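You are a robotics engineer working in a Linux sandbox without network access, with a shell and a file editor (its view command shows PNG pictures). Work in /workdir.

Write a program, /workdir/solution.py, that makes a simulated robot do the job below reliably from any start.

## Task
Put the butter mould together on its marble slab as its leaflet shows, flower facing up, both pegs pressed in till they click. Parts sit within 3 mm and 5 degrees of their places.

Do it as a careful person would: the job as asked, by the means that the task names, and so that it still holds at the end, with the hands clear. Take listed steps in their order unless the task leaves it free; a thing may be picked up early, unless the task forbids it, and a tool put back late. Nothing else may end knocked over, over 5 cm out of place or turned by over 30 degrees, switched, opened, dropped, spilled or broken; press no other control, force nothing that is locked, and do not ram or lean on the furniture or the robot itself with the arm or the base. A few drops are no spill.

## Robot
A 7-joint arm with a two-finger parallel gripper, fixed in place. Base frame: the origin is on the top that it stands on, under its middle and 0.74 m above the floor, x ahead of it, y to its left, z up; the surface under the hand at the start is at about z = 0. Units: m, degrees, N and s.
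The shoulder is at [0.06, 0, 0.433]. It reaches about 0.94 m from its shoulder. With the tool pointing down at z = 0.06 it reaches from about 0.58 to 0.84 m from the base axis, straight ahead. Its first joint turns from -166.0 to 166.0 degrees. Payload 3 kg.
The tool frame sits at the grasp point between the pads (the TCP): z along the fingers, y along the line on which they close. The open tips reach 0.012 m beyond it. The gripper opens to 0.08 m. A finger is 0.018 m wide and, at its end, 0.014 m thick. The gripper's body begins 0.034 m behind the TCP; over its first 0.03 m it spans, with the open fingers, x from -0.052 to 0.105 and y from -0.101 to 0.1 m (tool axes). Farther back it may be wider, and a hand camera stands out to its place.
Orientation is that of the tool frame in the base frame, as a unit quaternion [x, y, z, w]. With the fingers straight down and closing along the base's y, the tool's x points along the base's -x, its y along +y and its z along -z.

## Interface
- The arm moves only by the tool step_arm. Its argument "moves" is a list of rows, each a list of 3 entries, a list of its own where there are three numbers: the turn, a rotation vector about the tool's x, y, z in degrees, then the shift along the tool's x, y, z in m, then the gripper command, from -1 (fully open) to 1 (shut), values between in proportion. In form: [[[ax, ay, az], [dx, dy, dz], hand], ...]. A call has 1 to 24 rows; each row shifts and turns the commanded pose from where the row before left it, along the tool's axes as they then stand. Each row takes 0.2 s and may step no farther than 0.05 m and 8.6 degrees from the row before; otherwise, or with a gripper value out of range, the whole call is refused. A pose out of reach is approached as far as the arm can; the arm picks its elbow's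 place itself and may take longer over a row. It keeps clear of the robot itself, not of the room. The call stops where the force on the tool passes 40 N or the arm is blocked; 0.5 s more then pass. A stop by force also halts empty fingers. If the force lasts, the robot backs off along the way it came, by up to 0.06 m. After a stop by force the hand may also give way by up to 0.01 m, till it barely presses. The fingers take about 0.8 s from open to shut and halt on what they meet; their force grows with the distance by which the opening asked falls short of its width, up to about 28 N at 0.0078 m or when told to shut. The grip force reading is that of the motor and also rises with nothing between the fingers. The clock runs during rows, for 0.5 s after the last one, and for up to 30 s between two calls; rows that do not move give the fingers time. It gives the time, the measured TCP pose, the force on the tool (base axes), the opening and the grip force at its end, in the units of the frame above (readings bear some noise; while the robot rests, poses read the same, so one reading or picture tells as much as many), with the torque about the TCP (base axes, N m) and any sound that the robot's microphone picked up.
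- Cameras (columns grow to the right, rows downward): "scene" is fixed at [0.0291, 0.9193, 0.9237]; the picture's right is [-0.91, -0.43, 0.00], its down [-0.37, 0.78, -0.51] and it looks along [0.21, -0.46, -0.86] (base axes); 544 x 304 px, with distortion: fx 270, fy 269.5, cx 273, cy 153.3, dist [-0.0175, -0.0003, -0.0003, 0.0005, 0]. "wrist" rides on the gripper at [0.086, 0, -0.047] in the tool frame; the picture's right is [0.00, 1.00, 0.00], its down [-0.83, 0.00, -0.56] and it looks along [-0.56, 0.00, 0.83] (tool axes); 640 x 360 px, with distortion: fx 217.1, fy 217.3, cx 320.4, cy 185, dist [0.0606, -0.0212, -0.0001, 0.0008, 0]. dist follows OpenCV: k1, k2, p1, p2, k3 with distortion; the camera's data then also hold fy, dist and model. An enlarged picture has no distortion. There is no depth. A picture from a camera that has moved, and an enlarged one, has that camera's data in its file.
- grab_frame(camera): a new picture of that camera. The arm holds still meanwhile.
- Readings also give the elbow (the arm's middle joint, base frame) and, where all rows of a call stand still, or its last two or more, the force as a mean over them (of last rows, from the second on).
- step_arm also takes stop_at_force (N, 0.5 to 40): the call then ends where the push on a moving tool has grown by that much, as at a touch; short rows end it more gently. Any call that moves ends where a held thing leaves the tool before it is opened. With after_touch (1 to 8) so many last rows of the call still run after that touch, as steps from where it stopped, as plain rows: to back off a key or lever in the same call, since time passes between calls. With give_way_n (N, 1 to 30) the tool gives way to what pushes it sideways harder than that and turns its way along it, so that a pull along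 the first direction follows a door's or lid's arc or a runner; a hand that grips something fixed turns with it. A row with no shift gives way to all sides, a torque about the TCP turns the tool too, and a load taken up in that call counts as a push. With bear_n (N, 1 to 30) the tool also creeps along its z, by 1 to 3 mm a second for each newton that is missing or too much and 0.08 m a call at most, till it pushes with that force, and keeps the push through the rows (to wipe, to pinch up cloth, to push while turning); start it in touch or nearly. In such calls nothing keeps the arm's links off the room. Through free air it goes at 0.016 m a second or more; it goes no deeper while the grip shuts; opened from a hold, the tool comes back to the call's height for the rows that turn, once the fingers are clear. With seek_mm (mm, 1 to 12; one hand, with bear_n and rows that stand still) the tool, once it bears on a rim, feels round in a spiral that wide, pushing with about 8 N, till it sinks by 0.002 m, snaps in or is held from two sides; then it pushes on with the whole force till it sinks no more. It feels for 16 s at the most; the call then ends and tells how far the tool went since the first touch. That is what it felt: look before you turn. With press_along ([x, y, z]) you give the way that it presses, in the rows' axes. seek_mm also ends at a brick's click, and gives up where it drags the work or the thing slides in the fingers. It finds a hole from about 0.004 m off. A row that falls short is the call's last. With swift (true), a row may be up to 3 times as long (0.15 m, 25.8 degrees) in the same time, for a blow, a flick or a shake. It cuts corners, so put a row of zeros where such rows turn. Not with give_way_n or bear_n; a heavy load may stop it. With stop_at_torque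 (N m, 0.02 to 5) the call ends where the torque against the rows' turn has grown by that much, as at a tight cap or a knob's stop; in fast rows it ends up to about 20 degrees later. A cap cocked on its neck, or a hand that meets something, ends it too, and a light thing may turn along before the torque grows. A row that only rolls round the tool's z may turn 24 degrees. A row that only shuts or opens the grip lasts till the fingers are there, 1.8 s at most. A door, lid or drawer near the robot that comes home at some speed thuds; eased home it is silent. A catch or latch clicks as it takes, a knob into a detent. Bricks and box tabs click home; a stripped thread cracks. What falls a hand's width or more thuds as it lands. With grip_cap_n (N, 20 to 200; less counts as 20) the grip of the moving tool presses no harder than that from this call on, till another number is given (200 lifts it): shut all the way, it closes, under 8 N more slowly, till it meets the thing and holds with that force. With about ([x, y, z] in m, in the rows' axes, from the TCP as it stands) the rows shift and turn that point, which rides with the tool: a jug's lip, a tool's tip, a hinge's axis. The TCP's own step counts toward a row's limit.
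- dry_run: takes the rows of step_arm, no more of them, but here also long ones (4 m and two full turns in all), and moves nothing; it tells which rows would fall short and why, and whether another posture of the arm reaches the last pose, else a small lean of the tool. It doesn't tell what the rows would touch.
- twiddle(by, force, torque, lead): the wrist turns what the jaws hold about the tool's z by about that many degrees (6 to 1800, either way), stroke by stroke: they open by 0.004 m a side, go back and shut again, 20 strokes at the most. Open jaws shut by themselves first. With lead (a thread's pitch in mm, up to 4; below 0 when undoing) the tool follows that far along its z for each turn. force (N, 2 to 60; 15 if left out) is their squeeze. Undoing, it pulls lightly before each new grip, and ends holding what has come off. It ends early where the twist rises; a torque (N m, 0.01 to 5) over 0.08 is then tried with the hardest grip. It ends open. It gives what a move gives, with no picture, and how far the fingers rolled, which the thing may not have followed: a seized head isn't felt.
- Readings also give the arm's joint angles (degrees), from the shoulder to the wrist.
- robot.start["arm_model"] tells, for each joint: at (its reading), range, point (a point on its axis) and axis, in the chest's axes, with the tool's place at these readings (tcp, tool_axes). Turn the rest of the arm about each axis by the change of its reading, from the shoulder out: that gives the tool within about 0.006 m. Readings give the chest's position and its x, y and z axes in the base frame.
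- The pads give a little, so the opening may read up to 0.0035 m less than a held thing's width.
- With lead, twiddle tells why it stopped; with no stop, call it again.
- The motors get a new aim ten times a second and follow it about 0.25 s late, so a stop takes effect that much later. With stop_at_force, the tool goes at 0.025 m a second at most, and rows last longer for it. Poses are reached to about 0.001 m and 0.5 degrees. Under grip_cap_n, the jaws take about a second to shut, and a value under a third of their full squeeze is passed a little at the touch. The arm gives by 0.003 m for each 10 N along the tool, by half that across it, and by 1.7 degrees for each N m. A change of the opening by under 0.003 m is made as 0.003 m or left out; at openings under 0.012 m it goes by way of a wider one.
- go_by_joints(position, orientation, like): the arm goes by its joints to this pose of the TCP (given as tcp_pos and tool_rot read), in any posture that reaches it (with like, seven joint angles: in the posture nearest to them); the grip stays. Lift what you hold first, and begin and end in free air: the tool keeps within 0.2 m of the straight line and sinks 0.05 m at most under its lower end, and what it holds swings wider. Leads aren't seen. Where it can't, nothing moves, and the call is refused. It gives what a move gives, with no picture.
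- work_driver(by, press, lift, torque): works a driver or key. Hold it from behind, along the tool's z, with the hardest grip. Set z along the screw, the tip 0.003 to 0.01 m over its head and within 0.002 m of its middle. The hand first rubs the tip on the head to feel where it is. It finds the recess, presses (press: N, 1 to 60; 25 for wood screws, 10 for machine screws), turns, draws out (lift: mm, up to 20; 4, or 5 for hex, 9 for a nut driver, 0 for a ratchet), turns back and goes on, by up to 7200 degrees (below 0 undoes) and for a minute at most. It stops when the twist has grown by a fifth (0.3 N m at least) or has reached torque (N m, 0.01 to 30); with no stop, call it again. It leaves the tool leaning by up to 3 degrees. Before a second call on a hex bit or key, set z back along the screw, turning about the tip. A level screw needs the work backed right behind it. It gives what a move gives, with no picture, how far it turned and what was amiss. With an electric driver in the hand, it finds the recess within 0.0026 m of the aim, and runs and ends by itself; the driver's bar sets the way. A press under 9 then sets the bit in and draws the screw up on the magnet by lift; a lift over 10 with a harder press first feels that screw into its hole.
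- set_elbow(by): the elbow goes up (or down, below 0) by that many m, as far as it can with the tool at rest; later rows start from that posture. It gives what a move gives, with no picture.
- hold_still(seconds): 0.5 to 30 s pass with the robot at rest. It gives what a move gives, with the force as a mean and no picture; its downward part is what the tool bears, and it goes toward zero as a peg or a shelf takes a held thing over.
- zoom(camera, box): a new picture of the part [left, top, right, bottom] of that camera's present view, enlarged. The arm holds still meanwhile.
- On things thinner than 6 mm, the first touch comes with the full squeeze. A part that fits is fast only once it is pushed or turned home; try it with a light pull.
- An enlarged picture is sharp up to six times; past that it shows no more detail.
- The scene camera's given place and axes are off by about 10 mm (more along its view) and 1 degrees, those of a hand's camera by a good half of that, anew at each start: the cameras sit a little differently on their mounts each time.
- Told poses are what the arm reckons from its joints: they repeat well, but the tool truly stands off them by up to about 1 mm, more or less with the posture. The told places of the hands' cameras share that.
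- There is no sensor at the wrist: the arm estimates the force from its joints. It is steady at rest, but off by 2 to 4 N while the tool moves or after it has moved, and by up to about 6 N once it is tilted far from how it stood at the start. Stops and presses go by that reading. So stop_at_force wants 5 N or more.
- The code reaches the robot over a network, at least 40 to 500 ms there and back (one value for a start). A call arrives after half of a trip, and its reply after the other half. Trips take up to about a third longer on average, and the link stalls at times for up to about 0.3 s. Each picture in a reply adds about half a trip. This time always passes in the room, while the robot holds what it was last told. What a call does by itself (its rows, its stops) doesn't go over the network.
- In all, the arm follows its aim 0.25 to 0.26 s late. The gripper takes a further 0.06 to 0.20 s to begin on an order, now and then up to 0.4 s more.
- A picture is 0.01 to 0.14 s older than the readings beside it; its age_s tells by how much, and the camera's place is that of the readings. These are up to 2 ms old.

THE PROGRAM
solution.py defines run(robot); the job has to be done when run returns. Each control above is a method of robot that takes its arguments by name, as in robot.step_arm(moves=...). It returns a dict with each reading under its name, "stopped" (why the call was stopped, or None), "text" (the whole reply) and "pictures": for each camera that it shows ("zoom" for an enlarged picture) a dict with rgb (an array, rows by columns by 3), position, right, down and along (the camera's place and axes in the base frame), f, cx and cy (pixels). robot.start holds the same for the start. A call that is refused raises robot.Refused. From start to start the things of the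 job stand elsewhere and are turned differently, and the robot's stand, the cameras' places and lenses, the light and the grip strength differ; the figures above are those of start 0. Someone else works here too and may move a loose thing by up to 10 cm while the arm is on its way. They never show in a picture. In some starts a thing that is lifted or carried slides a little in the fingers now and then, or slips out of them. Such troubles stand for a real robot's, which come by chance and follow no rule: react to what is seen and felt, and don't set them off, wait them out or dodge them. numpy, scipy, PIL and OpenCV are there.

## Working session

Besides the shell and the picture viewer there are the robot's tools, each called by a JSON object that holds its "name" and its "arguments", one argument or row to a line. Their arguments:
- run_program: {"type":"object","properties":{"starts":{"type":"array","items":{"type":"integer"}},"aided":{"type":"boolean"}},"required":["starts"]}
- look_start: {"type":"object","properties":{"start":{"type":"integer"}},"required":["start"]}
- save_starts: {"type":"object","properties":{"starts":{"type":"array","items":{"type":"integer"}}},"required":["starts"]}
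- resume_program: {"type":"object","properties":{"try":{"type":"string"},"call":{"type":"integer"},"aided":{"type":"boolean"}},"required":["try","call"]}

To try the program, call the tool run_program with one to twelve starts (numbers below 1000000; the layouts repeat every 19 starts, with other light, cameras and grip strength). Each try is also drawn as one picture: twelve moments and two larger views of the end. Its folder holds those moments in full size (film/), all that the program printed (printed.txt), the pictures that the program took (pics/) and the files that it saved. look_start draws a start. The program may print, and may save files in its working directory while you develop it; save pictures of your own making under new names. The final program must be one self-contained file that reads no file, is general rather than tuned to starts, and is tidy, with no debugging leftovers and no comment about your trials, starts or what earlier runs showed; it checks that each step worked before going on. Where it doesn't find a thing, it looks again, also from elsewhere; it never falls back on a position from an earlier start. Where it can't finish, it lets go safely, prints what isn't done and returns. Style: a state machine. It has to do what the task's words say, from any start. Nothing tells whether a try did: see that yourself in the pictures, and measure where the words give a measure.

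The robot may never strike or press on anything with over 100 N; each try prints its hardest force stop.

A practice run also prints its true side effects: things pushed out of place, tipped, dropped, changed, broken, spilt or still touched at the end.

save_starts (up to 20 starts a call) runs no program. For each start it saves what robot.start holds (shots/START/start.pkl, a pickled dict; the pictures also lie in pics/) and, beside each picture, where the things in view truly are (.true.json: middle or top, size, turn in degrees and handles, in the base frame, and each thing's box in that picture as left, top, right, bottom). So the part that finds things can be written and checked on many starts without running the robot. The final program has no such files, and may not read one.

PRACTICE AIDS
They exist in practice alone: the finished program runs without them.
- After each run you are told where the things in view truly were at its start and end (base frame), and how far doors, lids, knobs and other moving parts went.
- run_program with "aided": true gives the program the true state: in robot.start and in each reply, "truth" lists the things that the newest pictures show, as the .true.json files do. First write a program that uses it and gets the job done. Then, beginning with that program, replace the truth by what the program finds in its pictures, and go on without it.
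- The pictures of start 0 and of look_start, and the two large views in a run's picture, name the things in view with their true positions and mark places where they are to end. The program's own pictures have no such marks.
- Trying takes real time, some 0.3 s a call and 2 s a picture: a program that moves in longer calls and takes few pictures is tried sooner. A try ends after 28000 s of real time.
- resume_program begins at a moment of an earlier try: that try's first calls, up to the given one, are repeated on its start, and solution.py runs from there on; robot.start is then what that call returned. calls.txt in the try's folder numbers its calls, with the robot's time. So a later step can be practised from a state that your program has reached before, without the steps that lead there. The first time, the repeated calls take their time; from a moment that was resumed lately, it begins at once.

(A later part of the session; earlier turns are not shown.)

```bash
cd /workdir && ls && wc -l src/*.py dev/*.py && cat mk.sh && cat src/a_base.py src/b_shapes.py src/c_arm.py
```

```text
bak
dev
mk.sh
mont.py
pics
runs
shots
show_true.py
solution.py
src
start0
   197 src/a_base.py
   252 src/b_shapes.py
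   104 src/c_arm.py
   291 src/d_vision.py
   120 src/d_vision_find.py
   108 src/e_route.py
   159 src/f_scene.py
   158 src/g_plan.py
   300 src/h_job.py
     9 dev/bp.py
    39 dev/collect.py
    20 dev/e1.py
    10 dev/e10.py
    22 dev/e11.py
    38 dev/e12.py
    27 dev/e2.py
    31 dev/e3.py
    31 dev/e4.py
    11 dev/e5.py
     9 dev/e6.py
    16 dev/e7.py
    29 dev/e8.py
    22 dev/e9.py
    12 dev/grid.py
     9 dev/kin0.py
    58 dev/lib0.py
    76 dev/lib1.py
    29 dev/m_rack.py
    24 dev/m_slab.py
   131 dev/meas.py
    78 dev/off.py
    21 dev/probe_hand.py
    27 dev/rect.py
     3 dev/t1.py
    36 dev/t10.py
    21 dev/t11.py
    38 dev/t12.py
    13 dev/t13.py
    11 dev/t14.py
    18 dev/t15.py
    12 dev/t2.py
    21 dev/t3.py
    27 dev/t4.py
    17 dev/t5.py
    22 dev/t6.py
     4 dev/t7.py
     6 dev/t8.py
    12 dev/t9.py
   109 dev/tail.py
    17 dev/u1.py
     9 dev/u2.py
    10 dev/u3.py
    12 dev/u4.py
    34 dev/u5.py
  2920 total
#!/bin/bash
# mk.sh dev | final
cd /workdir
if [ "$1" = final ]; then cat src/*.py > solution.py; else cat src/*.py dev/tail.py > solution.py; fi
python -c "import ast;ast.parse(open('solution.py').read())" && wc -l solution.py
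"""Puts the butter mould together on its marble slab, in the order of its leaflet.

Lengths are in mm, angles in degrees, forces in N. A pose is a 4 x 4 matrix. A part's own frame has
its origin in the middle of its foot, x along its length and z up.
"""
import itertools
import math
import time
from contextlib import suppress
from dataclasses import dataclass
from functools import cache, cached_property

import cv2
import numpy as np
from scipy.optimize import least_squares
from scipy.sparse.csgraph import dijkstra
from scipy.spatial import ConvexHull
from scipy.spatial.transform import Rotation

X, Y, Z = np.eye(3)


class Trouble(Exception):
    """A step did not work out; the text says how."""


class NoWay(Trouble):
    """The arm cannot get to a pose."""


class Slipped(Trouble):
    """The part has left the fingers."""


# ---------------------------------------------------------------------------------------- poses

def shift(x=0., y=0., z=0.):
    pose = np.eye(4)
    pose[:3, 3] = x, y, z
    return pose


def spin(vector):
    """The turn by a rotation vector in degrees."""
    pose = np.eye(4)
    pose[:3, :3] = cv2.Rodrigues(np.radians(np.asarray(vector, float)))[0]
    return pose


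def inverse(pose):
    back = np.eye(4)
    back[:3, :3] = pose[:3, :3].T
    back[:3, 3] = -pose[:3, 3] @ pose[:3, :3]
    return back


def carry(pose, points):
    return np.asarray(points, float) @ pose[:3, :3].T + pose[:3, 3]


def placed(pose, position):
    """The same orientation at another position."""
    pose = pose.copy()
    pose[:3, 3] = position
    return pose


def turn_of(pose):
    return Rotation.from_matrix(pose[:3, :3]).as_rotvec(degrees=True)


def apart(a, b):
    """The distance and the angle between two poses."""
    step = inverse(a) @ b
    return np.linalg.norm(step[:3, 3]), np.linalg.norm(turn_of(step))


def between(a, b, share):
    return placed(a @ spin(share * turn_of(inverse(a) @ b)), a[:3, 3] + share * (b[:3, 3] - a[:3, 3]))


def unit(vectors):
    vectors = np.asarray(vectors, float)
    return vectors / (np.linalg.norm(vectors, axis=-1, keepdims=True) + 1e-12)


def grid(*spans):
    return np.array(list(itertools.product(*spans)), float)


def wrapped(angle):
    return (angle + 180) % 360 - 180


def heading(vector):
    return math.degrees(math.atan2(vector[1], vector[0]))


def towards(angle):
    return np.array([math.cos(math.radians(angle)), math.sin(math.radians(angle)), 0.])


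def slant(direction):
    """The angle between a direction and straight up."""
    return math.degrees(math.acos(np.clip(direction[2], -1, 1)))


def swing(start, end):
    """The rotation vector of the shortest turn from one direction to another."""
    axis = np.cross(start, end)
    return unit(axis) * math.degrees(math.atan2(np.linalg.norm(axis), start @ end))


def hand_pose(position, yaw, pitch=0.):
    """Fingers down, camera on the side opposite to the yaw; a positive pitch raises the camera."""
    return shift(*position) @ spin(yaw * Z) @ spin((180 + pitch) * Y)


# ----------------------------------------------------------------------------------- kinematics

SHOULDER = np.array([60., 0., 433.])
UPPER_ARM = np.array([82.5, 0., 316.])
FOREARM = np.array([-82.5, 0., 384.])
FOREARM_KNOBS = np.array([(0., 0., 0.), (0., 80., 0.), (0., 60., -110.), (0., 0., -230.)])
WRIST_TO_TCP = np.array([-88., 0., 207.])
JOINT_LOW = np.array([-164., -99., -164., 30., -164., -33., -209.])
JOINT_HIGH = np.array([164., 99., 164., 174., 164., 179., 119.])


def azimuth(position):
    return heading(np.asarray(position)[:2] - SHOULDER[:2])


def turns(axis, angles):
    """A stack of rotation matrices about the y (1) or z (2) axis."""
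    c, s = np.cos(np.radians(angles)), np.sin(np.radians(angles))
    i, j = (axis + 1) % 3, (axis + 2) % 3
    stack = np.zeros(np.shape(angles) + (3, 3))
    stack[..., axis, axis] = 1
    stack[..., i, i], stack[..., i, j], stack[..., j, i], stack[..., j, j] = c, -s, s, c
    return stack


def link_frames(joints):
    """The poses of the forearm, the wrist and the tool for rows of joint angles."""
    def joint(number, axis):
        stack = np.tile(np.eye(4), (len(joints), 1, 1))
        stack[:, :3, :3] = turns(axis, joints[:, number])
        return stack

    upper = shift(*SHOULDER) @ joint(0, 2) @ joint(1, 1) @ joint(2, 2)
    forearm = upper @ shift(*UPPER_ARM) @ joint(3, 1) @ shift(*FOREARM) @ joint(4, 2)
    wrist = forearm @ joint(5, 1)
    return forearm, wrist, wrist @ shift(*WRIST_TO_TCP) @ joint(6, 2)


def postures(pose):
    """Sets of joint angles that reach a tool pose, and how awkward each is (under 1 is easy)."""
    q7, flipped = grid(np.arange(JOINT_LOW[6] + 3, JOINT_HIGH[6] - 2, 2.), (0, 1)).T
    wrist = pose[:3, :3] @ turns(2, -q7)
    span = pose[:3, 3] - wrist @ WRIST_TO_TCP - SHOULDER
    a, b = np.linalg.norm(UPPER_ARM), np.linalg.norm(FOREARM)
    bend = ((span ** 2).sum(1) - a * a - b * b) / (2 * a * b)
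    q4 = np.degrees(np.arccos(np.clip(bend, -1, 1)) + math.acos(UPPER_ARM @ FOREARM / (a * b)))
    from_forearm = turns(1, -q4) @ UPPER_ARM + FOREARM
    from_wrist = np.einsum('nji,nj->ni', wrist, span)
    sine = -from_wrist[:, 1] / from_forearm[:, 0]
    q5 = np.degrees(np.arcsin(np.clip(sine, -1, 1)))
    q5 = np.where(flipped, wrapped(180 - q5), q5)
    q6 = wrapped(np.degrees(np.arctan2(from_forearm[:, 0] * np.cos(np.radians(q5)), from_forearm[:, 2])
                            - np.arctan2(from_wrist[:, 0], from_wrist[:, 2])))
    forearm = wrist @ turns(1, -q6)
    upper = forearm @ turns(2, -q5) @ turns(1, -q4)
    side = np.sign(upper[:, 0, 2] * span[:, 0] + upper[:, 1, 2] * span[:, 1])
    q1 = np.degrees(np.arctan2(side * upper[:, 1, 2], side * upper[:, 0, 2]))
    q2 = side * np.degrees(np.arccos(np.clip(upper[:, 2, 2], -1, 1)))
    q3 = np.degrees(np.arctan2(side * upper[:, 2, 1], -side * upper[:, 2, 0]))
    joints = np.stack([q1, q2, q3, q4, q5, q6, q7], 1)
    room = np.minimum(joints - JOINT_LOW, JOINT_HIGH - joints) / [20, 20, 20, 10, 20, 15, 20]
    elbow_out = np.abs(((upper @ UPPER_ARM) * unit(np.cross(span, Z))).sum(1))
    cost = (2 * np.clip(1 - room, 0, None) ** 2).sum(1) + (elbow_out / 130) ** 2 + (q5 / 110) ** 2
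    from_column = np.linalg.norm((span[..., None] + forearm @ FOREARM_KNOBS.T)[:, :2], axis=1).min(1)
    cost += 2 * np.clip((150 - from_column) / 35, 0, None) ** 2
    good = (from_column > 120) & (np.abs(bend) < 1) & (np.abs(sine) < 1) & (room.min(1) > .15) & (elbow_out < 220)
    good &= (upper @ UPPER_ARM)[:, 2] > 0
    return joints[good], cost[good]


def posture(pose, near=None):
    """The easiest joint angles for a tool pose (None if out of reach) and their awkwardness."""
    joints, cost = postures(pose)
    if near is not None and len(joints):
        step = np.abs(joints - near)[:, 3:].max(1)
        joints, cost = joints[step < 45], cost[step < 45]
    if not len(joints):
        return None, np.inf
    return joints[cost.argmin()], cost.min()


# ---------------------------------------------------------------------------------------- boxes

@dataclass
class Boxes:
    """Boxes in space, each with a pose and three half sizes."""
    poses: np.ndarray
    halves: np.ndarray

    @staticmethod
    def around(corner_sets):
        low = np.array([corners.min(0) for corners in corner_sets])
        high = np.array([corners.max(0) for corners in corner_sets])
        return Boxes(np.array([shift(*middle) for middle in (low + high) / 2]), (high - low) / 2)

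    def __add__(self, other):
        return Boxes(np.concatenate([self.poses, other.poses]), np.concatenate([self.halves, other.halves]))

    def moved(self, pose):
        return Boxes(pose @ self.poses, self.halves)

    def planes(self):
        normals = np.concatenate([self.poses[:, :3, :3], -self.poses[:, :3, :3]], 2).transpose(0, 2, 1)
        depths = np.einsum('nkj,nj->nk', normals, self.poses[:, :3, 3]) + np.tile(self.halves, 2)
        return np.concatenate([normals, -depths[..., None]], 2)

    def clearance(self, carriers, others, limit=30.):
        """For each pose that carries these boxes, the gap to the other boxes, told up to a limit."""
        poses = carriers[:, None] @ self.poses
        extent = (np.abs(poses[..., :3, :3]) * self.halves[:, None]).sum(-1)
        other_extent = (np.abs(others.poses[:, :3, :3]) * others.halves[:, None]).sum(-1)
        near = np.ones(poses.shape[:2] + (len(others.poses),), bool)
        for axis in range(3):
            near &= (np.abs(poses[..., axis, 3, None] - others.poses[:, axis, 3])
                     < extent[..., axis, None] + other_extent[:, axis] + limit)
        carrier, own, other = np.nonzero(near)
        a, b = poses[carrier, own], others.poses[other]
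        turn = a[:, :3, :3].transpose(0, 2, 1) @ b[:, :3, :3]
        offset = np.einsum('nji,nj->ni', a[:, :3, :3], b[:, :3, 3] - a[:, :3, 3])
        edges = turn.transpose(0, 2, 1)
        axes = np.concatenate([np.broadcast_to(np.eye(3), edges.shape), edges]
                              + [unit(np.cross(axis, edges) + 1e-6) for axis in (X, Y, Z)], 1)
        gap = (np.abs(axes @ offset[..., None]) - np.abs(axes) @ self.halves[own, :, None]
               - np.abs(axes @ turn) @ others.halves[other, :, None])
        least = np.full(len(carriers), limit)
        np.minimum.at(least, carrier, gap[..., 0].max(1, initial=-np.inf))
        return least


def block(x, y, z, chamfer=0.):
    """The corners of a box with a chamfered top; x and y are half widths or spans."""
    x, y = (sorted(span) if np.ndim(span) else (-span, span) for span in (x, y))
    levels = (0, z[0]), (0, z[1] - chamfer), (chamfer, z[1])
    return np.array([(a, b, height) for inset, height in levels
                     for a in (x[0] + inset, x[1] - inset) for b in (y[0] + inset, y[1] - inset)], float)


def pillar(radius, z):
    """Boxes that together make an upright eight-sided prism."""
    plank = Boxes.around([block(radius, radius * math.tan(math.pi / 8), z)])
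    return sum((plank.moved(spin(angle * Z)) for angle in (45, 90, 135)), plank)


def lathe(*profile, x=0., y=0.):
    """The corners of a round, convex body with this profile of (radius, height)."""
    return np.array([radius * towards(angle) + (x, y, height)
                     for radius, height in profile for angle in range(9, 360, 18)])


def mirrored(*bodies, axis=X):
    return [corners * (1 - flip * axis) for corners in bodies for flip in (0, 2)]


# --------------------------------------------------------------------------------------- shapes

def spaced(points, count):
    """An even choice of at most so many points."""
    return points[np.random.default_rng(0).permutation(len(points))[:count]]


class Shape:
    """A kind of thing: convex bodies, the lines drawn on them, and how it may be taken and put."""

    def __init__(self, name, colour, bodies, drawing=(), symmetry=2, reversible=False, pinches=(), hover=0., drops=(0.,)):
        self.name, self.colour, self.pinches, self.hover, self.drops = name, colour, pinches, hover, drops
        self.round = symmetry > 2
        self.corners = np.concatenate(bodies)
        ends = [np.eye(4), shift(z=self.corners[:, 2].max()) @ spin(180 * X)][:1 + reversible]
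        self.symmetries = np.array([spin(360 / symmetry * i * Z) @ end for end in ends for i in range(symmetry)])
        self.boxes = Boxes.around(bodies)
        hulls = [ConvexHull(corners) for corners in bodies]
        self.planes = [np.unique(hull.equations.round(6), axis=0) for hull in hulls]
        self.size = np.ptp(self.corners, axis=0)
        self.volume = sum(hull.volume for hull in hulls)
        self.sample_volume()
        self.sample_edges(hulls, drawing)

    def depth(self, points):
        """How far points are outside the shape; inside it is below 0."""
        return np.min([(points @ planes[:, :3].T + planes[:, 3]).max(-1) for planes in self.planes], 0)

    def sample_volume(self):
        rind = max(4., self.size.max() / 25)
        low, high = self.corners.min(0) - 2.5 * rind, self.corners.max(0) + 2.5 * rind
        points = np.random.default_rng(0).uniform(low, high, (12000, 3))
        depth = self.depth(points)
        self.centre = (self.symmetries @ np.append(points[depth < 0].mean(0), 1)).mean(0)[:3]
        self.core = points[depth < -1][:100]
        self.rind = points[(depth > rind) & (depth < 2.5 * rind)]

    def sample_edges(self, hulls, drawing):
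        """Points along all edges. A sharp edge shows as a line, any other only as a silhouette."""
        lines = [(loop[i - 1], loop[i], Z, Z, (True, False, 0)) for loop in drawing for i in range(len(loop))]
        for hull in hulls:
            turned = len(hull.points) > 24
            for face, neighbours in enumerate(hull.neighbors):
                for other in neighbours[neighbours > face]:
                    normals = hull.equations[[face, other], :3]
                    fold = normals[0] @ normals[1]
                    if fold < .9999:
                        ends = hull.points[np.intersect1d(hull.simplices[face], hull.simplices[other])]
                        lines.append((*ends, *normals, (fold < .4 or not turned, True, turned)))
        start, end, first, second, kind = np.array(lines, float).transpose(1, 0, 2)
        self.pitch = max(.8, self.size.max() / 200)
        counts = np.maximum(1, np.linalg.norm(end - start, axis=1) / self.pitch).astype(int)
        line = np.repeat(np.arange(len(lines)), counts)
        share = np.concatenate([(np.arange(count) + .5) / count for count in counts])
        points = start[line] + share[:, None] * (end - start)[line]
        along, first, second = unit(end - start)[line], first[line], second[line]
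        sharp, folded, turned = kind[line].T > 0
        buried = sum(self.depth(points + .15 * (a * first + b * np.cross(along, first))) < 0
                     for a, b, _ in map(towards, np.arange(22.5, 360, 45)))
        keep = (buried < 8) & ~(sharp & folded & (np.abs(buried - 4) <= turned))
        self.points, self.along, self.sharp = points[keep], along[keep], sharp[keep]
        self.normals = np.stack([first, second], 1)[keep]
        self.rank = np.arange(keep.sum()) * .618034 % 1

    @cached_property
    def stances(self):
        """The poses in which it rests on a level top at the origin, the upright one first."""
        planes = np.unique(ConvexHull(self.corners).equations.round(5), axis=0)
        ups, poses = [], []
        for plane in planes[planes[:, 2].argsort()]:
            up = -plane[:3]
            pose = spin(swing(up, Z) if up[2] > -.999 else 180 * X)
            pose[:3, 3] = -(pose[:3, :3] @ self.centre) * (1, 1, 0) - plane[3] * Z
            under = carry(inverse(pose), [.4 * towards(angle) for angle in range(0, 360, 90)])
            alike = [abs(up[2] - other[2]) < .02 if self.round else (self.symmetries[:, :3, :3] @ up @ other).max() > .98
                     for other in ups]
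            if (under @ planes[:, :3].T + planes[:, 3]).max() < .02 and not any(alike):
                ups.append(up)
                poses.append(pose)
        return poses


@dataclass
class Pinch:
    """A way of taking a part: the line on which the jaws close, the width there, the places for the TCP."""
    axis: np.ndarray
    width: float
    places: np.ndarray


def disc(radius, x, y, z):
    return lathe((radius, z), x=x, y=y)


def all_round(width, heights):
    return [Pinch(towards(angle), width, carry(spin(angle * Z), grid([0], both_ways(0, 4.5, 8), heights)))
            for angle in range(0, 180, 30)]


def both_ways(*values):
    return sorted({sign * value for value in values for sign in (1, -1)})


SLAB = Shape(
    'slab', 'white',
    [block(110, 65, (0, 16)), block(54.4, 27.5, (16, 20)), *mirrored(block(110, (40.3, 65), (16, 24), 1), axis=Y),
     *mirrored(block((100.4, 110), 40.3, (16, 24), 1), block((54.4, 100.4), 27.5, (16, 24), 1))],
    mirrored(disc(4.4, 82, 0, 24)))
PRINT = Shape(
    'flower print', 'wood', [block(54, 27, (0, 14))],
    [disc(4.2, 0, 0, 14), *(disc(3.85, *11.1 * towards(angle)[:2], 14) for angle in range(0, 360, 45)),
     *(disc(3.6, x, y, 14) for x in both_ways(24.4, 32.9, 41.4) for y in (-5.75, 5.75)),
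     grid((-49.7, 49.7), (-22.7, 22.7), [14])[[0, 1, 3, 2]]],
    pinches=[Pinch(Y, 54, grid(both_ways(0, 15, 30, 40, 46), [0], (-3, 7, 14, 17.5, 19.5))),
             Pinch(Z, 14, grid(both_ways(0, 20, 42), both_ways(0, 15), [7]))],
    hover=20, drops=(0, 2))
LONG_BOARD = Shape(
    'long board', 'wood',
    [block(54.6, 6, (0, 78), 1),
     *mirrored(block((54.6, 65.4), (-2, 6), (0, 78)), block((65.4, 100), 6, (0, 68)),
               block((65.4, 72.6), 6, (68, 78), 1), block((91.4, 100), 6, (68, 78), 1))],
    symmetry=1,
    pinches=[Pinch(Y, 12, np.concatenate([grid(both_ways(0, 15, 30, 42), [0], (12, 66)),
                                          grid(both_ways(86), [0], (12, 39, 58))])),
             Pinch(Z, 78, grid(both_ways(0, 20, 40), both_ways(0, 8, 11), [39]))],
    hover=30)
SHORT_BOARD = Shape(
    'short board', 'wood', [block(31.5, 5, (0, 70), 1.2)], reversible=True,
    pinches=[Pinch(Y, 10, grid(both_ways(0, 10, 20), [0], (12, 35, 58, 64))),
             Pinch(X, 63, grid([0], both_ways(0, 9, 12), (12, 35, 58))),
             Pinch(Z, 70, grid(both_ways(0, 20), both_ways(0, 9, 12), [35]))],
    hover=80)
YOKE = Shape(
    'yoke', 'wood', [block(53.75, 9, (12, 28)), *mirrored(block((40.2, 53.75), 9, (0, 12)))],
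    [disc(4.5, 0, 0, 28)],
    pinches=[Pinch(Y, 18, grid(both_ways(0, 15, 30, 44), [0], (14, 22, 28, 31, 33))),
             Pinch(Z, 16, grid(both_ways(0, 24), both_ways(0, 5, 8), [20]))],
    hover=32, drops=(0, 3.5, 5.5))
PEG = Shape(
    'peg', 'wood',
    [lathe((2.5, 0), (4, 1.5), (4, 84)), lathe((9, 84), (9, 96)), lathe((9, 96), (10.5, 99), (10.5, 102.5), (8.5, 105))],
    symmetry=12, pinches=all_round(18, [89]), hover=94, drops=(9, 12, 16))
PLUNGER = Shape(
    'plunger', 'wood',
    [block(54, 27, (0, 14)), lathe((12, 14), (9, 27)), lathe((9, 27), (9, 56)),
     lathe((9, 56), (13, 65), (13, 89), (10, 92))],
    pinches=all_round(26, (76, 80)), hover=72)
TRAY = Shape('tray', 'blue', [block(115, 95, (0, 8), 1)])
RAILS = Shape('rails', 'blue', mirrored(block(100, (7, 11), (0, 10)), axis=Y))
HOLDER = Shape('peg holder', 'blue', [lathe((8.5, 0), (8.5, 25))])
LEAFLET = Shape('leaflet', 'white', [np.concatenate([grid((-210, 210), (-96, 96), [0]), grid((-210, 210), [55], [264])])], symmetry=1)
LEAFLET.boxes = (Boxes.around([block(212, 4, (0, 305))]).moved(shift(y=-96) @ spin(-29.8 * X))
                 + Boxes.around([block(210, (0, 96), (0, 160))]))

# The steps of the leaflet: the parts of each step and their places on the slab.
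STEPS = [
    (PRINT, [shift(0, 0, 20)]),
    (LONG_BOARD, [half @ shift(0, 33.9, 16) for half in SLAB.symmetries]),
    (SHORT_BOARD, [half @ shift(60, 0, 24) @ spin(90 * Z) for half in SLAB.symmetries]),
    (YOKE, [half @ shift(82, 0, 72) @ spin(90 * Z) for half in SLAB.symmetries]),
    (PEG, [half @ shift(82, 0, 16) for half in SLAB.symmetries]),
    (PLUNGER, [shift(0, 0, 34)]),
]


@dataclass(eq=False)
class Thing:
    shape: Shape
    pose: np.ndarray
    support: float = 0.

    @property
    def centre(self):
        return carry(self.pose, self.shape.centre)

    @property
    def boxes(self):
        return self.shape.boxes.moved(self.pose)


# ------------------------------------------------------------------------------------------ arm

CAMERA_IN_TOOL = shift(86, 0, -47.7) @ spin(-34.2 * Y) @ spin(90 * Z)
FULL_OPENING = 80.
PALM = Boxes.around([block(19, 101, (-62, -35)), block(25, 102, (-108, -62)), block(38, 98, (-150, -108)),
                     block(46, 46, (-165, -108)), block((-53, -26), 18, (-82, -42)),
                     block((72, 106), 16, (-74, -38)), block((26, 80), 8, (-102, -58))])
WRIST_BOXES = Boxes.around([block((-132, 48), 54, (-80, 50))])
FOREARM_BOXES = Boxes.around([block(52, (40, 128), (-130, 52)), block(55, (-55, 95), (-260, -100))])
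FIXED = (Boxes.around([block(1500, 1500, (-50, 0)), block((-200, 150), (-120, 220), (70, 100)),
                       block((-95, 60), 85, (100, 240)), block((-185, -115), (135, 205), (100, 1200))])
         + pillar(122, (0, 70)) + pillar(72, (100, 200)).moved(shift(60)) + pillar(57, (200, 490)).moved(shift(60)))


def fingers(opening):
    inner = opening / 2
    return Boxes.around(mirrored(block(9, (inner, inner + 14), (-8, 12)),
                                 block(10.5, (inner + 2, inner + 26), (-34, -8)), axis=Y))


def camera_pose(picture):
    pose = shift(*np.multiply(picture['position'], 1e3))
    pose[:3, :3] = Rotation.from_matrix(np.transpose([picture[axis] for axis in ('right', 'down', 'along')])).as_matrix()
    return pose


class Arm:
    """Moves the tool and keeps track of the pose that it was last told to take."""

    def __init__(self, robot):
        self.robot, self.offset, self.command, self.loaded = robot, np.zeros(3), -1., False
        self.read(robot.start)
        self.aim = self.pose

    def read(self, reading):
        self.pose = shift(*np.multiply(reading['tcp_pos'], 1e3) + self.offset)
        self.pose[:3, :3] = Rotation.from_quat(reading['tool_rot']).as_matrix()
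        self.joints = np.array(reading['joint angles'], float)
        self.opening = reading['gripper_width'] * 1e3
        self.force = np.array(reading.get('mean force') or reading['force'], float)
        self.heard = str(reading.get('heard') or '')
        self.stopped = reading['stopped'] or next((key for key in reading if 'out of reach' in key), '')
        if self.stopped:
            self.aim = self.pose
        if self.loaded and ('left the tool' in self.stopped or self.opening < 5):
            self.loaded = False
            raise Slipped('the part slipped out of the fingers')

    def tie(self, tool):
        """Takes the pose that a picture tells for the tool as the frame of all readings."""
        change = tool[:3, 3] - self.pose[:3, 3]
        self.offset = self.offset + change
        self.pose, self.aim = shift(*change) @ self.pose, shift(*change) @ self.aim

    def rows(self, poses, pace, turn):
        rows, here = [], self.aim
        for goal in poses:
            start, (far, angle) = here, apart(here, goal)
            count = max(1, math.ceil(far / pace), math.ceil(angle / turn))
            for i in range(count):
                there = between(start, goal, (i + 1) / count)
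                step = inverse(here) @ there
                rows.append([turn_of(step).tolist(), (step[:3, 3] / 1e3).tolist(), self.command])
                here = there
        return rows

    def follow(self, poses, pace=45., **options):
        """Goes through these poses in straight lines; tells whether it got to the last."""
        rows = self.rows(poses, pace, 8.4)
        for first in range(0, len(rows), 24):
            self.read(self.robot.step_arm(moves=rows[first:first + 24], **options))
            if self.stopped:
                return False
        self.aim = poses[-1]
        if not options:
            self.aim = between(self.aim, self.pose, .3)
        return True

    def feel_to(self, pose, force, pace=3.):
        """Goes slowly to a pose, allowing for the arm's sag, unless it meets this force; tells how far short it ends."""
        self.follow([pose @ inverse(self.pose) @ self.aim], pace, stop_at_force=force)
        return np.linalg.norm(pose[:3, 3] - self.pose[:3, 3])

    def reaches(self, pose):
        """Whether the robot itself finds the straight way to a pose within its reach."""
        return 'fall short' not in self.robot.dry_run(moves=self.rows([pose], 4000, 360))['text']

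    def take_posture(self, joints):
        pose = link_frames(joints[None])[2][0]
        self.read(self.robot.go_by_joints(
            position=(pose[:3, 3] / 1e3).tolist(),
            orientation=Rotation.from_matrix(pose[:3, :3]).as_quat().tolist(), like=joints.tolist()))
        self.aim = self.pose
        if self.stopped:
            raise Trouble('the arm was stopped on its way')

    def set_jaws(self, opening):
        self.command = float(np.clip(1 - 2 * opening / FULL_OPENING, -1, 1))
        self.read(self.robot.step_arm(moves=[[[0, 0, 0], [0, 0, 0], self.command]]))

    def rest(self):
        self.read(self.robot.hold_still(seconds=.5))
```

```bash
cd /workdir && cat src/d_vision.py src/d_vision_find.py
```

```text
# ------------------------------------------------------------------------------------- pictures

def ramp(values, low, high):
    return np.clip((values - low) / (high - low), 0, 1)


def sampled(image, pixels, method=cv2.INTER_LINEAR):
    """The values of an image at an array of pixel positions."""
    flat = pixels.reshape(-1, 2).astype(np.float32)
    rows = np.concatenate([flat, np.zeros((-len(flat) % 1000 or 1000, 2), np.float32)]).reshape(-1, 1000, 2)
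    values = cv2.remap(image, rows, None, method, borderMode=cv2.BORDER_REPLICATE)
    return values.reshape(-1, *image.shape[2:])[:len(flat)].reshape(pixels.shape[:-1] + image.shape[2:])


def hidden(points, lens, bodies):
    """Which points are hidden from the lens by convex bodies, given as stacks of planes."""
    covered = np.zeros(len(points), bool)
    for planes in bodies:
        at_point = np.moveaxis(planes[..., :3] @ points.T, -1, 0) + planes[..., 3] + .08
        at_lens = planes[..., :3] @ lens + planes[..., 3] + .08
        crossing = at_point / np.where(at_point == at_lens, 1e-9, at_point - at_lens)
        enters = np.where(at_point > 0, np.where(at_lens < 0, crossing, 1), 0).max(-1)
        leaves = np.where(at_lens > 0, np.where(at_point < 0, crossing, 0), 1).min(-1)
        covered |= (enters < leaves).any(1)
    return covered


HUES = {'wood': (-58, 50), 'green': (-148, 28), 'blue': (122, 38)}


class Eye:
    """What is learnt about the hand's camera: where it truly sits in its told frame, and its colour cast."""

    def __init__(self):
        self.mount, self.cast = np.eye(4), np.zeros(3, np.float32)

    def calibrate(self, slab, views, others, reaches):
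        """Fits the mount together with the slab's pose, and takes the marble as white; tells how well it fits."""
        fit = refine([slab], views, others, shift(*slab.centre), np.array([6, 6, .4, .05, .05, 3]), reaches=reaches, calibrate=True)
        slab.pose, self.mount = fit.motion @ slab.pose, self.mount @ fit.mount
        rim = carry(slab.pose, grid(np.linspace(-100, 100, 30), both_ways(48, 58), [24]))
        colours = np.concatenate([sampled(view.image, view.project(rim))[view.shows(view.project(rim))] for view in views])
        light = np.log(colours[colours.max(1) <= max(240, np.quantile(colours.max(1), .1))] + 6)
        self.cast = np.median(light - light[:, 1:2], 0).astype(np.float32)
        return fit.support


class View:
    """A picture of the hand's camera."""

    def __init__(self, picture, opening, eye):
        self.image = cv2.GaussianBlur(picture['rgb'].astype(np.float32), (0, 0), .7)
        self.told, self.eye = camera_pose(picture), eye
        self.tool = self.told @ inverse(CAMERA_IN_TOOL)
        self.focal = np.array([picture['f'], picture.get('fy', picture['f'])])
        self.middle = np.array([picture['cx'], picture['cy']])
        self.distortion = picture.get('dist', np.zeros(5))
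        self.size = np.array(self.image.shape[1::-1])
        self.fingers = fingers(opening).moved(self.tool)
        self.fingers.halves[:, 0] += 1.5
        self.spreads = {}

    @property
    def camera(self):
        return self.told @ self.eye.mount

    def project(self, points):
        """The pixel positions of points; those outside the field of view land far off the picture."""
        local = carry(inverse(self.camera), points)
        x, y = np.moveaxis(local[..., :2] / np.maximum(local[..., 2:], 1e-3), -1, 0)
        k1, k2, p1, p2, k3 = self.distortion
        r = np.minimum(x * x + y * y, 3.3)
        radial = 1 + r * (k1 + r * (k2 + r * k3))
        bent = np.stack([x * radial + 2 * p1 * x * y + p2 * (r + 2 * x * x),
                         y * radial + 2 * p2 * x * y + p1 * (r + 2 * y * y)], -1)
        return np.where(r[..., None] < 3.3, self.focal * bent + self.middle, -1e4)

    def shows(self, pixels, border=3):
        return ((pixels >= border) & (pixels < self.size - 1 - border)).all(-1)

    def box_round(self, points, tool):
        """The part of such a picture that would show these points with the tool at another pose."""
        pixels = np.clip(self.project(carry(self.tool @ inverse(tool), points)), 0, self.size)
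        half = self.size / 2 * np.clip((np.ptp(pixels, axis=0) / self.size).max() + .04, 1 / 6, 1)
        middle = np.clip((pixels.min(0) + pixels.max(0)) / 2, half, self.size - half)
        return [int(edge) for edge in (*(middle - half), *(middle + half))]

    def sharpness(self, point):
        """Pixels for each mm at a point."""
        return self.focal[0] / np.linalg.norm(point - self.camera[:3, 3])

    def colour(self, kind):
        """How well each pixel fits a kind of surface, from 0 to 1, and how far that can be trusted."""
        light = np.log(self.image + 6) - self.eye.cast
        red, blue = light[..., 0] - light[..., 1], light[..., 2] - light[..., 1]
        chroma, hue = np.hypot(red, blue), np.degrees(np.arctan2(blue, red))
        fits = {name: ramp(chroma, .06, .13) * ramp(np.abs(wrapped(hue - middle)), width + 6, width - 6)
                for name, (middle, width) in HUES.items()}
        fits['white'] = ramp(chroma, .22, .15) * ramp(light[..., 1], 3.4, 3.8)
        glare = ramp(chroma, .14, .08) * ramp(self.image.max(2), 190, 220)
        masked = np.maximum(glare, fits['wood'] * (kind in ('white', 'blue')))
        return fits[kind], self.unblocked * (1 - .9 * masked * (1 - fits[kind]))

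    @cached_property
    def unblocked(self):
        """Which pixels are free of the fingers."""
        free = np.ones(self.image.shape[:2], np.float32)
        for pose, half in zip(self.fingers.poses, self.fingers.halves):
            pixels = self.project(carry(pose, (half + 1) * grid(*[np.linspace(-1, 1, 5)] * 3)))
            pixels = pixels[pixels[:, 0] > -1e4].astype(np.int32)
            if len(pixels):
                cv2.fillConvexPoly(free, cv2.convexHull(pixels), 0)
        return free

    @cached_property
    def gradients(self):
        scale = 1 / 8 / (self.image.mean(2, keepdims=True) + 25)
        return np.concatenate([cv2.Sobel(self.image, -1, *order) * scale for order in ((1, 0), (0, 1))], 2)

    def spread_edges(self, radius):
        """Maps of how near an edge is, for eight directions."""
        radius = min((1, 2, 3, 5, 8), key=lambda step: abs(step - radius))
        if radius not in self.spreads:
            maps = []
            for x, y, _ in map(towards, np.arange(8) * 22.5):
                across, along = (np.linalg.norm(a * self.gradients[..., :3] + b * self.gradients[..., 3:], axis=2)
                                 for a, b in ((x, y), (-y, x)))
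                strength = np.maximum(0, across - 2 * along - .008)
                strength = cv2.dilate(strength / (strength + .03), np.ones((radius | 1,) * 2))
                maps.append(cv2.GaussianBlur(strength, (0, 0), .6 * radius))
            self.spreads[radius] = (255 * np.array(maps)).astype(np.uint8)
        return self.spreads[radius]

    def outline(self, things, others, spacing):
        """Points on the edges of these things that the picture shows, and the edges' normals in it."""
        lens, points, normals = self.camera[:3, 3], [], []
        for thing in things:
            shape, own_lens = thing.shape, carry(inverse(thing.pose), lens)
            facing = np.einsum('nkj,nj->nk', shape.normals, unit(own_lens - shape.points))
            index = np.flatnonzero(np.where(shape.sharp, facing.max(1) > .03, facing.prod(1) < 0))
            here = carry(thing.pose, shape.points[index])
            pixels = self.project(here)
            step = self.project(here + shape.pitch * shape.along[index] @ thing.pose[:3, :3].T) - pixels
            keep = np.flatnonzero(self.shows(pixels, 5) & (shape.rank[index] * spacing < np.linalg.norm(step, axis=1)))
            keep = keep[~hidden(shape.points[index[keep]], own_lens, (planes[None] for planes in shape.planes))]
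            blockers = sum((other.boxes for other in (*things, *others) if other is not thing), self.fingers)
            keep = keep[~hidden(here[keep], lens, [blockers.planes()])]
            points.append(here[keep])
            normals.append(unit(step[keep, ::-1] * (-1, 1)))
        return np.concatenate(points), np.concatenate(normals)

    def nearest_edges(self, pixels, normals, reach):
        """How far along its normal each pixel is from a fitting edge, and that edge's contrast."""
        steps = np.arange(-math.ceil(reach) - 1, math.ceil(reach) + 1.1, .5)
        tangents = normals[:, ::-1] * (-1, 1)
        places = (pixels[:, None, None] + steps[:, None, None] * normals[:, None, None]
                  + np.array([-2., 0, 2])[:, None] * tangents[:, None, None])
        profiles = sampled(self.image, places, cv2.INTER_CUBIC).mean(2)
        contrast = np.linalg.norm(profiles[:, 3:-1] - profiles[:, 1:-3], axis=2) / (profiles[:, 2:-2].mean(2) + 25)
        light = np.maximum(profiles, 0) ** 1.5
        slope = np.linalg.norm(light[:, 2:] - light[:, :-2], axis=2)
        before, at, after, steps = slope[:, :-2], slope[:, 1:-1], slope[:, 2:], steps[2:-2]
        merit = (at > before) * (at >= after) * (contrast > .012) * np.sqrt(contrast) * np.exp(-1.4 * (steps / reach) ** 2)
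        best = np.arange(len(pixels)), merit.argmax(1)
        nudge = .25 * (before - after)[best] / np.minimum((before - 2 * at + after)[best], -1e-9)
        found = merit[best] > 0
        return np.where(found, steps[best[1]] + nudge, 0), found * contrast[best]


# ------------------------------------------------------------------------------ fitting of poses

def twisted(twists):
    """The poses for rows of a shift and a rotation vector."""
    poses = np.tile(np.eye(4), np.shape(twists)[:-1] + (1, 1))
    poses[..., :3, :3] = Rotation.from_rotvec(twists[..., 3:], degrees=True).as_matrix()
    poses[..., :3, 3] = twists[..., :3]
    return poses


def twist_slopes(frame, points, slopes):
    """How a twist in a frame changes values that grow by these slopes as the points move."""
    local = slopes @ frame[:3, :3]
    return np.hstack([local, np.radians(np.cross(carry(inverse(frame), points), local))])


@dataclass
class Fit:
    """The motion that makes things fit the pictures, and how well they then fit."""
    motion: np.ndarray
    support: float
    evidence: float
    doubt: np.ndarray
    mount: np.ndarray


MOUNT_DOUBT = np.array([8, 8, 12, 1, 1, 1.])
VIEW_DOUBT = np.array([.4, .4, .4, .06, .06, .06])


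def refine(things, views, others, frame, doubt, motion=np.eye(4), reaches=(4, 2.5, 1.5), calibrate=False):
    """Draws the edges of things, as one rigid body, onto the edges in the pictures.

    The unknowns are twists: one of the things in the given frame, one of the camera on its mount
    and a small one for the told place of each picture.
    """
    start = inverse(frame) @ motion @ frame
    state = np.concatenate([start[:3, 3], turn_of(start), np.zeros(6 + 6 * len(views))])
    one_place = all(apart(view.told, views[0].told)[0] < 1 for view in views)
    prior = (np.concatenate([doubt, MOUNT_DOUBT * calibrate, *[VIEW_DOUBT * (not one_place)] * len(views)]) + 1e-3) ** -2
    for reach in reaches:
        motion = frame @ twisted(state[:6]) @ inverse(frame)
        moved = [Thing(thing.shape, motion @ thing.pose) for thing in things]
        slopes, misses, contrasts = [], [], []
        for i, view in enumerate(views):
            own = slice(12 + 6 * i, 18 + 6 * i)
            points, normals = view.outline(moved, others, 5)
            seen = carry(view.camera @ inverse(twisted(state[6:12] + state[own])) @ inverse(view.camera), points)
            pixels = view.project(seen)
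            miss, contrast = view.nearest_edges(pixels, normals, reach)
            slope = np.stack([((view.project(seen + .01 * axis) - pixels) * normals).sum(1) for axis in (X, Y, Z)], 1) * 100
            rows = np.zeros((len(points), len(state)))
            rows[:, :6] = twist_slopes(placed(frame, (motion @ frame)[:3, 3]), points, slope)
            rows[:, 6:12] = rows[:, own] = -twist_slopes(view.camera, points, slope)
            slopes.append(rows), misses.append(miss), contrasts.append(contrast)
        slopes, misses, contrasts = map(np.concatenate, (slopes, misses, contrasts))
        step = np.zeros(len(state))
        for width in np.geomspace(.6 * reach, max(.5, .25 * reach), 5):
            weights = np.sqrt(ramp(contrasts, 0, .08)) / (1 + ((slopes @ step - misses) / width) ** 2) ** 2 / 1.5
            normal = slopes.T @ (slopes * weights[:, None]) + np.diag(prior)
            step = np.linalg.solve(normal, slopes.T @ (weights * misses) - prior * state)
        state += step
    hits = ramp(contrasts, .012, .03) * ramp(np.abs(slopes @ step - misses), 1.2, .6)
    return Fit(frame @ twisted(state[:6]) @ inverse(frame), hits.sum() / (len(hits) + 5), (hits - .45).sum(),
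               np.sqrt(np.diag(np.linalg.inv(normal))[:6]), twisted(state[6:12]))


def search(things, views, others, frame, doubt, count=3):
    """The most promising motions of things within twice the doubt about their pose."""
    centre = things[0].centre
    lever = np.array([1, 1, 1, *[math.radians(things[0].shape.size.max() / 3)] * 3])
    outlines = []
    for view in views:
        points, normals = view.outline(things, others, 4)
        choice = spaced(np.arange(len(points)), 360 // len(views))
        directions = np.round(np.degrees(np.arctan2(*normals[choice].T[::-1])) / 22.5).astype(int) % 8
        outlines.append((view, points[choice], directions))
    random = np.random.default_rng(0)
    twists, spread = np.zeros((1, 6)), 2 * doubt
    for number in (1500, 100, 40):
        twists = (twists[:, None] + random.uniform(-1, 1, (number, 6)) * spread * (np.arange(number) > 0)[:, None]).reshape(-1, 6)
        grain = np.sort(spread * lever)[-3:].mean() * 1.6 / number ** (1 / 3)
        motions = frame @ twisted(twists) @ inverse(frame)
        scores = -.003 * ((twists / doubt) ** 2).sum(1)
        for view, points, directions in outlines:
            pixels = view.project(points @ motions[:, :3, :3].transpose(0, 2, 1) + motions[:, None, :3, 3])
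            columns, rows = np.moveaxis(np.clip(pixels.round(), 0, view.size - 1).astype(int), -1, 0)
            near = view.spread_edges(grain * view.sharpness(centre))[directions, rows, columns] * view.shows(pixels)
            scores += near.sum(1) / 255 / max(30, sum(len(outline[1]) for outline in outlines))
        best = []
        while len(best) < 8 and scores.max() > -1:
            best.append(twists[scores.argmax()])
            scores[np.linalg.norm((twists - best[-1]) * lever, axis=1) < max(2., 1.5 * grain)] = -1
        twists, spread = np.array(best), spread / 3.5
    return frame @ twisted(twists[:count]) @ inverse(frame)


def locate(things, views, others, frame, doubt):
    """The best fit of things whose pose is known only roughly."""
    starts = [np.eye(4), *search(things, views, others, frame, doubt)]
    return max((refine(things, views, others, frame, doubt, start) for start in starts), key=lambda fit: fit.evidence)


def first_mount(slab, views, others):
    """A first estimate of the camera's mount and the slab's pose, from the slab's place in each picture alone."""
    frame, doubt = shift(*slab.centre), np.array([12, 12, 7, .6, .6, 3])
    fits = [locate([slab], [view], others, frame, doubt) for view in views]
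    marks = carry(slab.pose, grid((-100, 100), (-60, 60), [24]))
    seen = [carry(inverse(view.camera) @ fit.motion, marks) for view, fit in zip(views, fits)]

    def motion(state):
        return frame @ shift(*state[:2], -slab.pose[2, 3]) @ spin(state[2] * Z) @ inverse(frame)

    def misses(state):
        return np.concatenate([state[3:] / MOUNT_DOUBT] + [
            fit.support ** 2 * (carry(view.camera @ twisted(state[3:]), own) - carry(motion(state), marks)).ravel()
            for view, fit, own in zip(views, fits, seen)])

    state = least_squares(misses, np.zeros(9), loss='soft_l1').x
    return twisted(state[3:]), motion(state) @ slab.pose


# ---------------------------------------------------------------------------- finding of things

class Hull:
    """A grid of the cells of space that have a given colour in all pictures that show them."""

    def __init__(self, views, colour, low, high, cell):
        self.low, self.cell = np.array(low, float), cell
        self.points = np.stack(np.meshgrid(*(np.arange(a, b, cell) for a, b in zip(low, high)), indexing='ij'), -1)
        agreeing, self.seeing = np.zeros((2,) + self.points.shape[:3], np.float32)
        for view in views:
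            pixels = view.project(self.points)
            fits, trust = view.colour(colour)
            weight = sampled(trust, pixels) * view.shows(pixels, 0)
            agreeing += weight * sampled(cv2.dilate(fits, np.ones((3, 3))), pixels)
            self.seeing += weight
        self.share = agreeing / (self.seeing + 1e-3)
        self.filled = ramp(self.share, .55, .95) * ramp(self.seeing, .5, 1.5)

    def holds(self, thing):
        """The share of a thing that lies in filled cells."""
        cells = np.round((carry(thing.pose, thing.shape.core) - self.low) / self.cell).astype(int)
        return self.filled[tuple(np.clip(cells, 0, np.array(self.filled.shape) - 1).T)].mean()

    def remove(self, thing, margin=3.):
        near = np.linalg.norm(self.points - thing.centre, axis=-1) < np.linalg.norm(thing.shape.size) + margin
        near &= self.filled > 0
        self.filled[near] *= thing.shape.depth(carry(inverse(thing.pose), self.points[near])) > margin

    def guesses(self, shape, rests, count):
        """The likeliest poses of a shape that rests in one of the given ways."""
        margin = int(np.linalg.norm(shape.size) * .8 / self.cell) + 5
        filled = np.pad(self.filled, margin)
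        strides = np.array(filled.strides) // filled.itemsize
        scores, poses = [], []
        for rest in rests:
            level = int(np.clip((carry(rest, shape.centre)[2] - self.low[2]) / self.cell, 0, self.filled.shape[2] - 1))
            cells = np.argwhere(cv2.dilate(self.filled[..., level], np.ones((3, 3))) > .5)
            index = (np.column_stack([cells, np.zeros(len(cells), int)]) + margin) @ strides
            upright = abs(rest[2, 2]) > .99
            heights = carry(rest, shape.rind)[:, 2]
            rind = shape.rind[(heights > 0) & (heights < self.points[..., 2].max() + self.cell)][:140]
            for yaw in range(0, 360 if not upright or shape is LEAFLET else 1 if shape.round else 180, 6):
                pose = spin(yaw * Z) @ rest
                inside, outside = (
                    filled.ravel()[index[:, None] + np.round((carry(pose, points) - self.low * Z) / self.cell).astype(int) @ strides].mean(1)
                    for points in (shape.core, rind))
                score = inside ** 2 - .7 * outside
                for i in np.argsort(-score)[:60]:
                    scores.append(score[i])
                    poses.append(shift(*self.low[:2] + self.cell * cells[i]) @ pose)
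        scores, poses, chosen = np.array(scores), np.array(poses), []
        while len(chosen) < count and scores.max(initial=0) > .1:
            chosen.append(poses[scores.argmax()])
            distance, angle = misfit(shape, poses, chosen[-1])
            scores[(distance < 2 * rough_doubt(shape)[0]) & (angle < 13)] = 0
        return chosen


def rough_doubt(shape):
    """The doubt about the pose of a thing that has only been guessed."""
    return np.array([*[5 + shape.size.max() / 25] * 2, *((3, 2.5, 2.5) if shape.pinches else (1, .2, .2)), 5])


def misfit(shape, poses, other):
    """How far poses of a shape are from another, as a distance and an angle, allowing for its symmetry."""
    steps = inverse(other) @ poses
    distance = np.linalg.norm(steps[..., :3, :3] @ shape.centre + steps[..., :3, 3] - shape.centre, axis=-1)
    cosine = (np.einsum('...ij,kji->...k', steps[..., :3, :3], shape.symmetries[:, :3, :3]).max(-1) - 1) / 2
    return distance, np.degrees(np.arccos(np.clip(steps[..., 2, 2] if shape.round else cosine, -1, 1)))


def showing(views, thing, count=4):
    """The pictures that show a part best; for a big thing, all of them."""
    if not thing.shape.pinches:
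        return views
    points = carry(thing.pose, thing.shape.core)
    worth = np.array([view.shows(view.project(points)).mean() ** 2 * view.sharpness(thing.centre) for view in views])
    return [views[i] for i in np.argsort(-worth)[:count] if worth[i] >= .25 * worth.max()]


def examine(thing, views, others, doubt, fitter=locate):
    """A thing at the pose that fits the pictures best, and that fit."""
    fit = fitter([thing], showing(views, thing), others, shift(*thing.centre), doubt)
    return Thing(thing.shape, fit.motion @ thing.pose, fit.support), fit


def settled(thing, views, others):
    """The best fit among the ways in which a thing may fill the same box, as it was found or level."""
    shape, middle = thing.shape, shift(z=thing.shape.size[2] / 2)
    halves = [middle @ spin(180 * axis) @ inverse(middle) for axis in (X, Y, Z)]
    poses = [thing.pose] + [thing.pose @ half for half in halves if misfit(shape, half, np.eye(4))[1] > 90]
    for pose in list(poses):
        lean = spin(swing(pose[:3, 2], Z))
        if 1 < slant(pose[:3, 2]) < 10:
            poses.append(shift(*thing.centre) @ lean @ shift(*-thing.centre) @ pose)
    fits = [examine(Thing(shape, pose), views, others, rough_doubt(shape), refine) for pose in poses]
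    return max(fits, key=lambda found: found[1].evidence + 6 * found[0].pose[2, 2])[0]


def recognise(wanted, hull, views, known, rests):
    """Things of the wanted shapes that a hull suggests and that the edges in the pictures bear out."""
    wanted, found = list(wanted), []
    while wanted:
        missing = len(wanted)
        fits = [examine(Thing(shape, pose @ spin(turn * Z)), views, known + found, rough_doubt(shape))
                for shape in dict.fromkeys(wanted) for pose in hull.guesses(shape, rests(shape), 4 + 2 * wanted.count(shape))
                for turn in ((0, 180) if len(shape.symmetries) == 1 else (0,))]
        for thing, fit in sorted(fits, key=lambda pair: -pair[1].evidence):
            if DEBUG: print('      ', thing.shape.name, DEBUG(thing.pose), '%.2f %.0f hold %.2f' % (fit.support, fit.evidence, hull.holds(thing)))
            support, share = (.6, .6) if thing.shape.pinches else (.5, .3)
            if thing.shape in wanted and fit.support > support and hull.holds(thing) > share:
                wanted.remove(thing.shape)
                found.append(thing)
                hull.remove(thing)
        if len(wanted) == missing:
            break
    return found
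DEBUG = None
```

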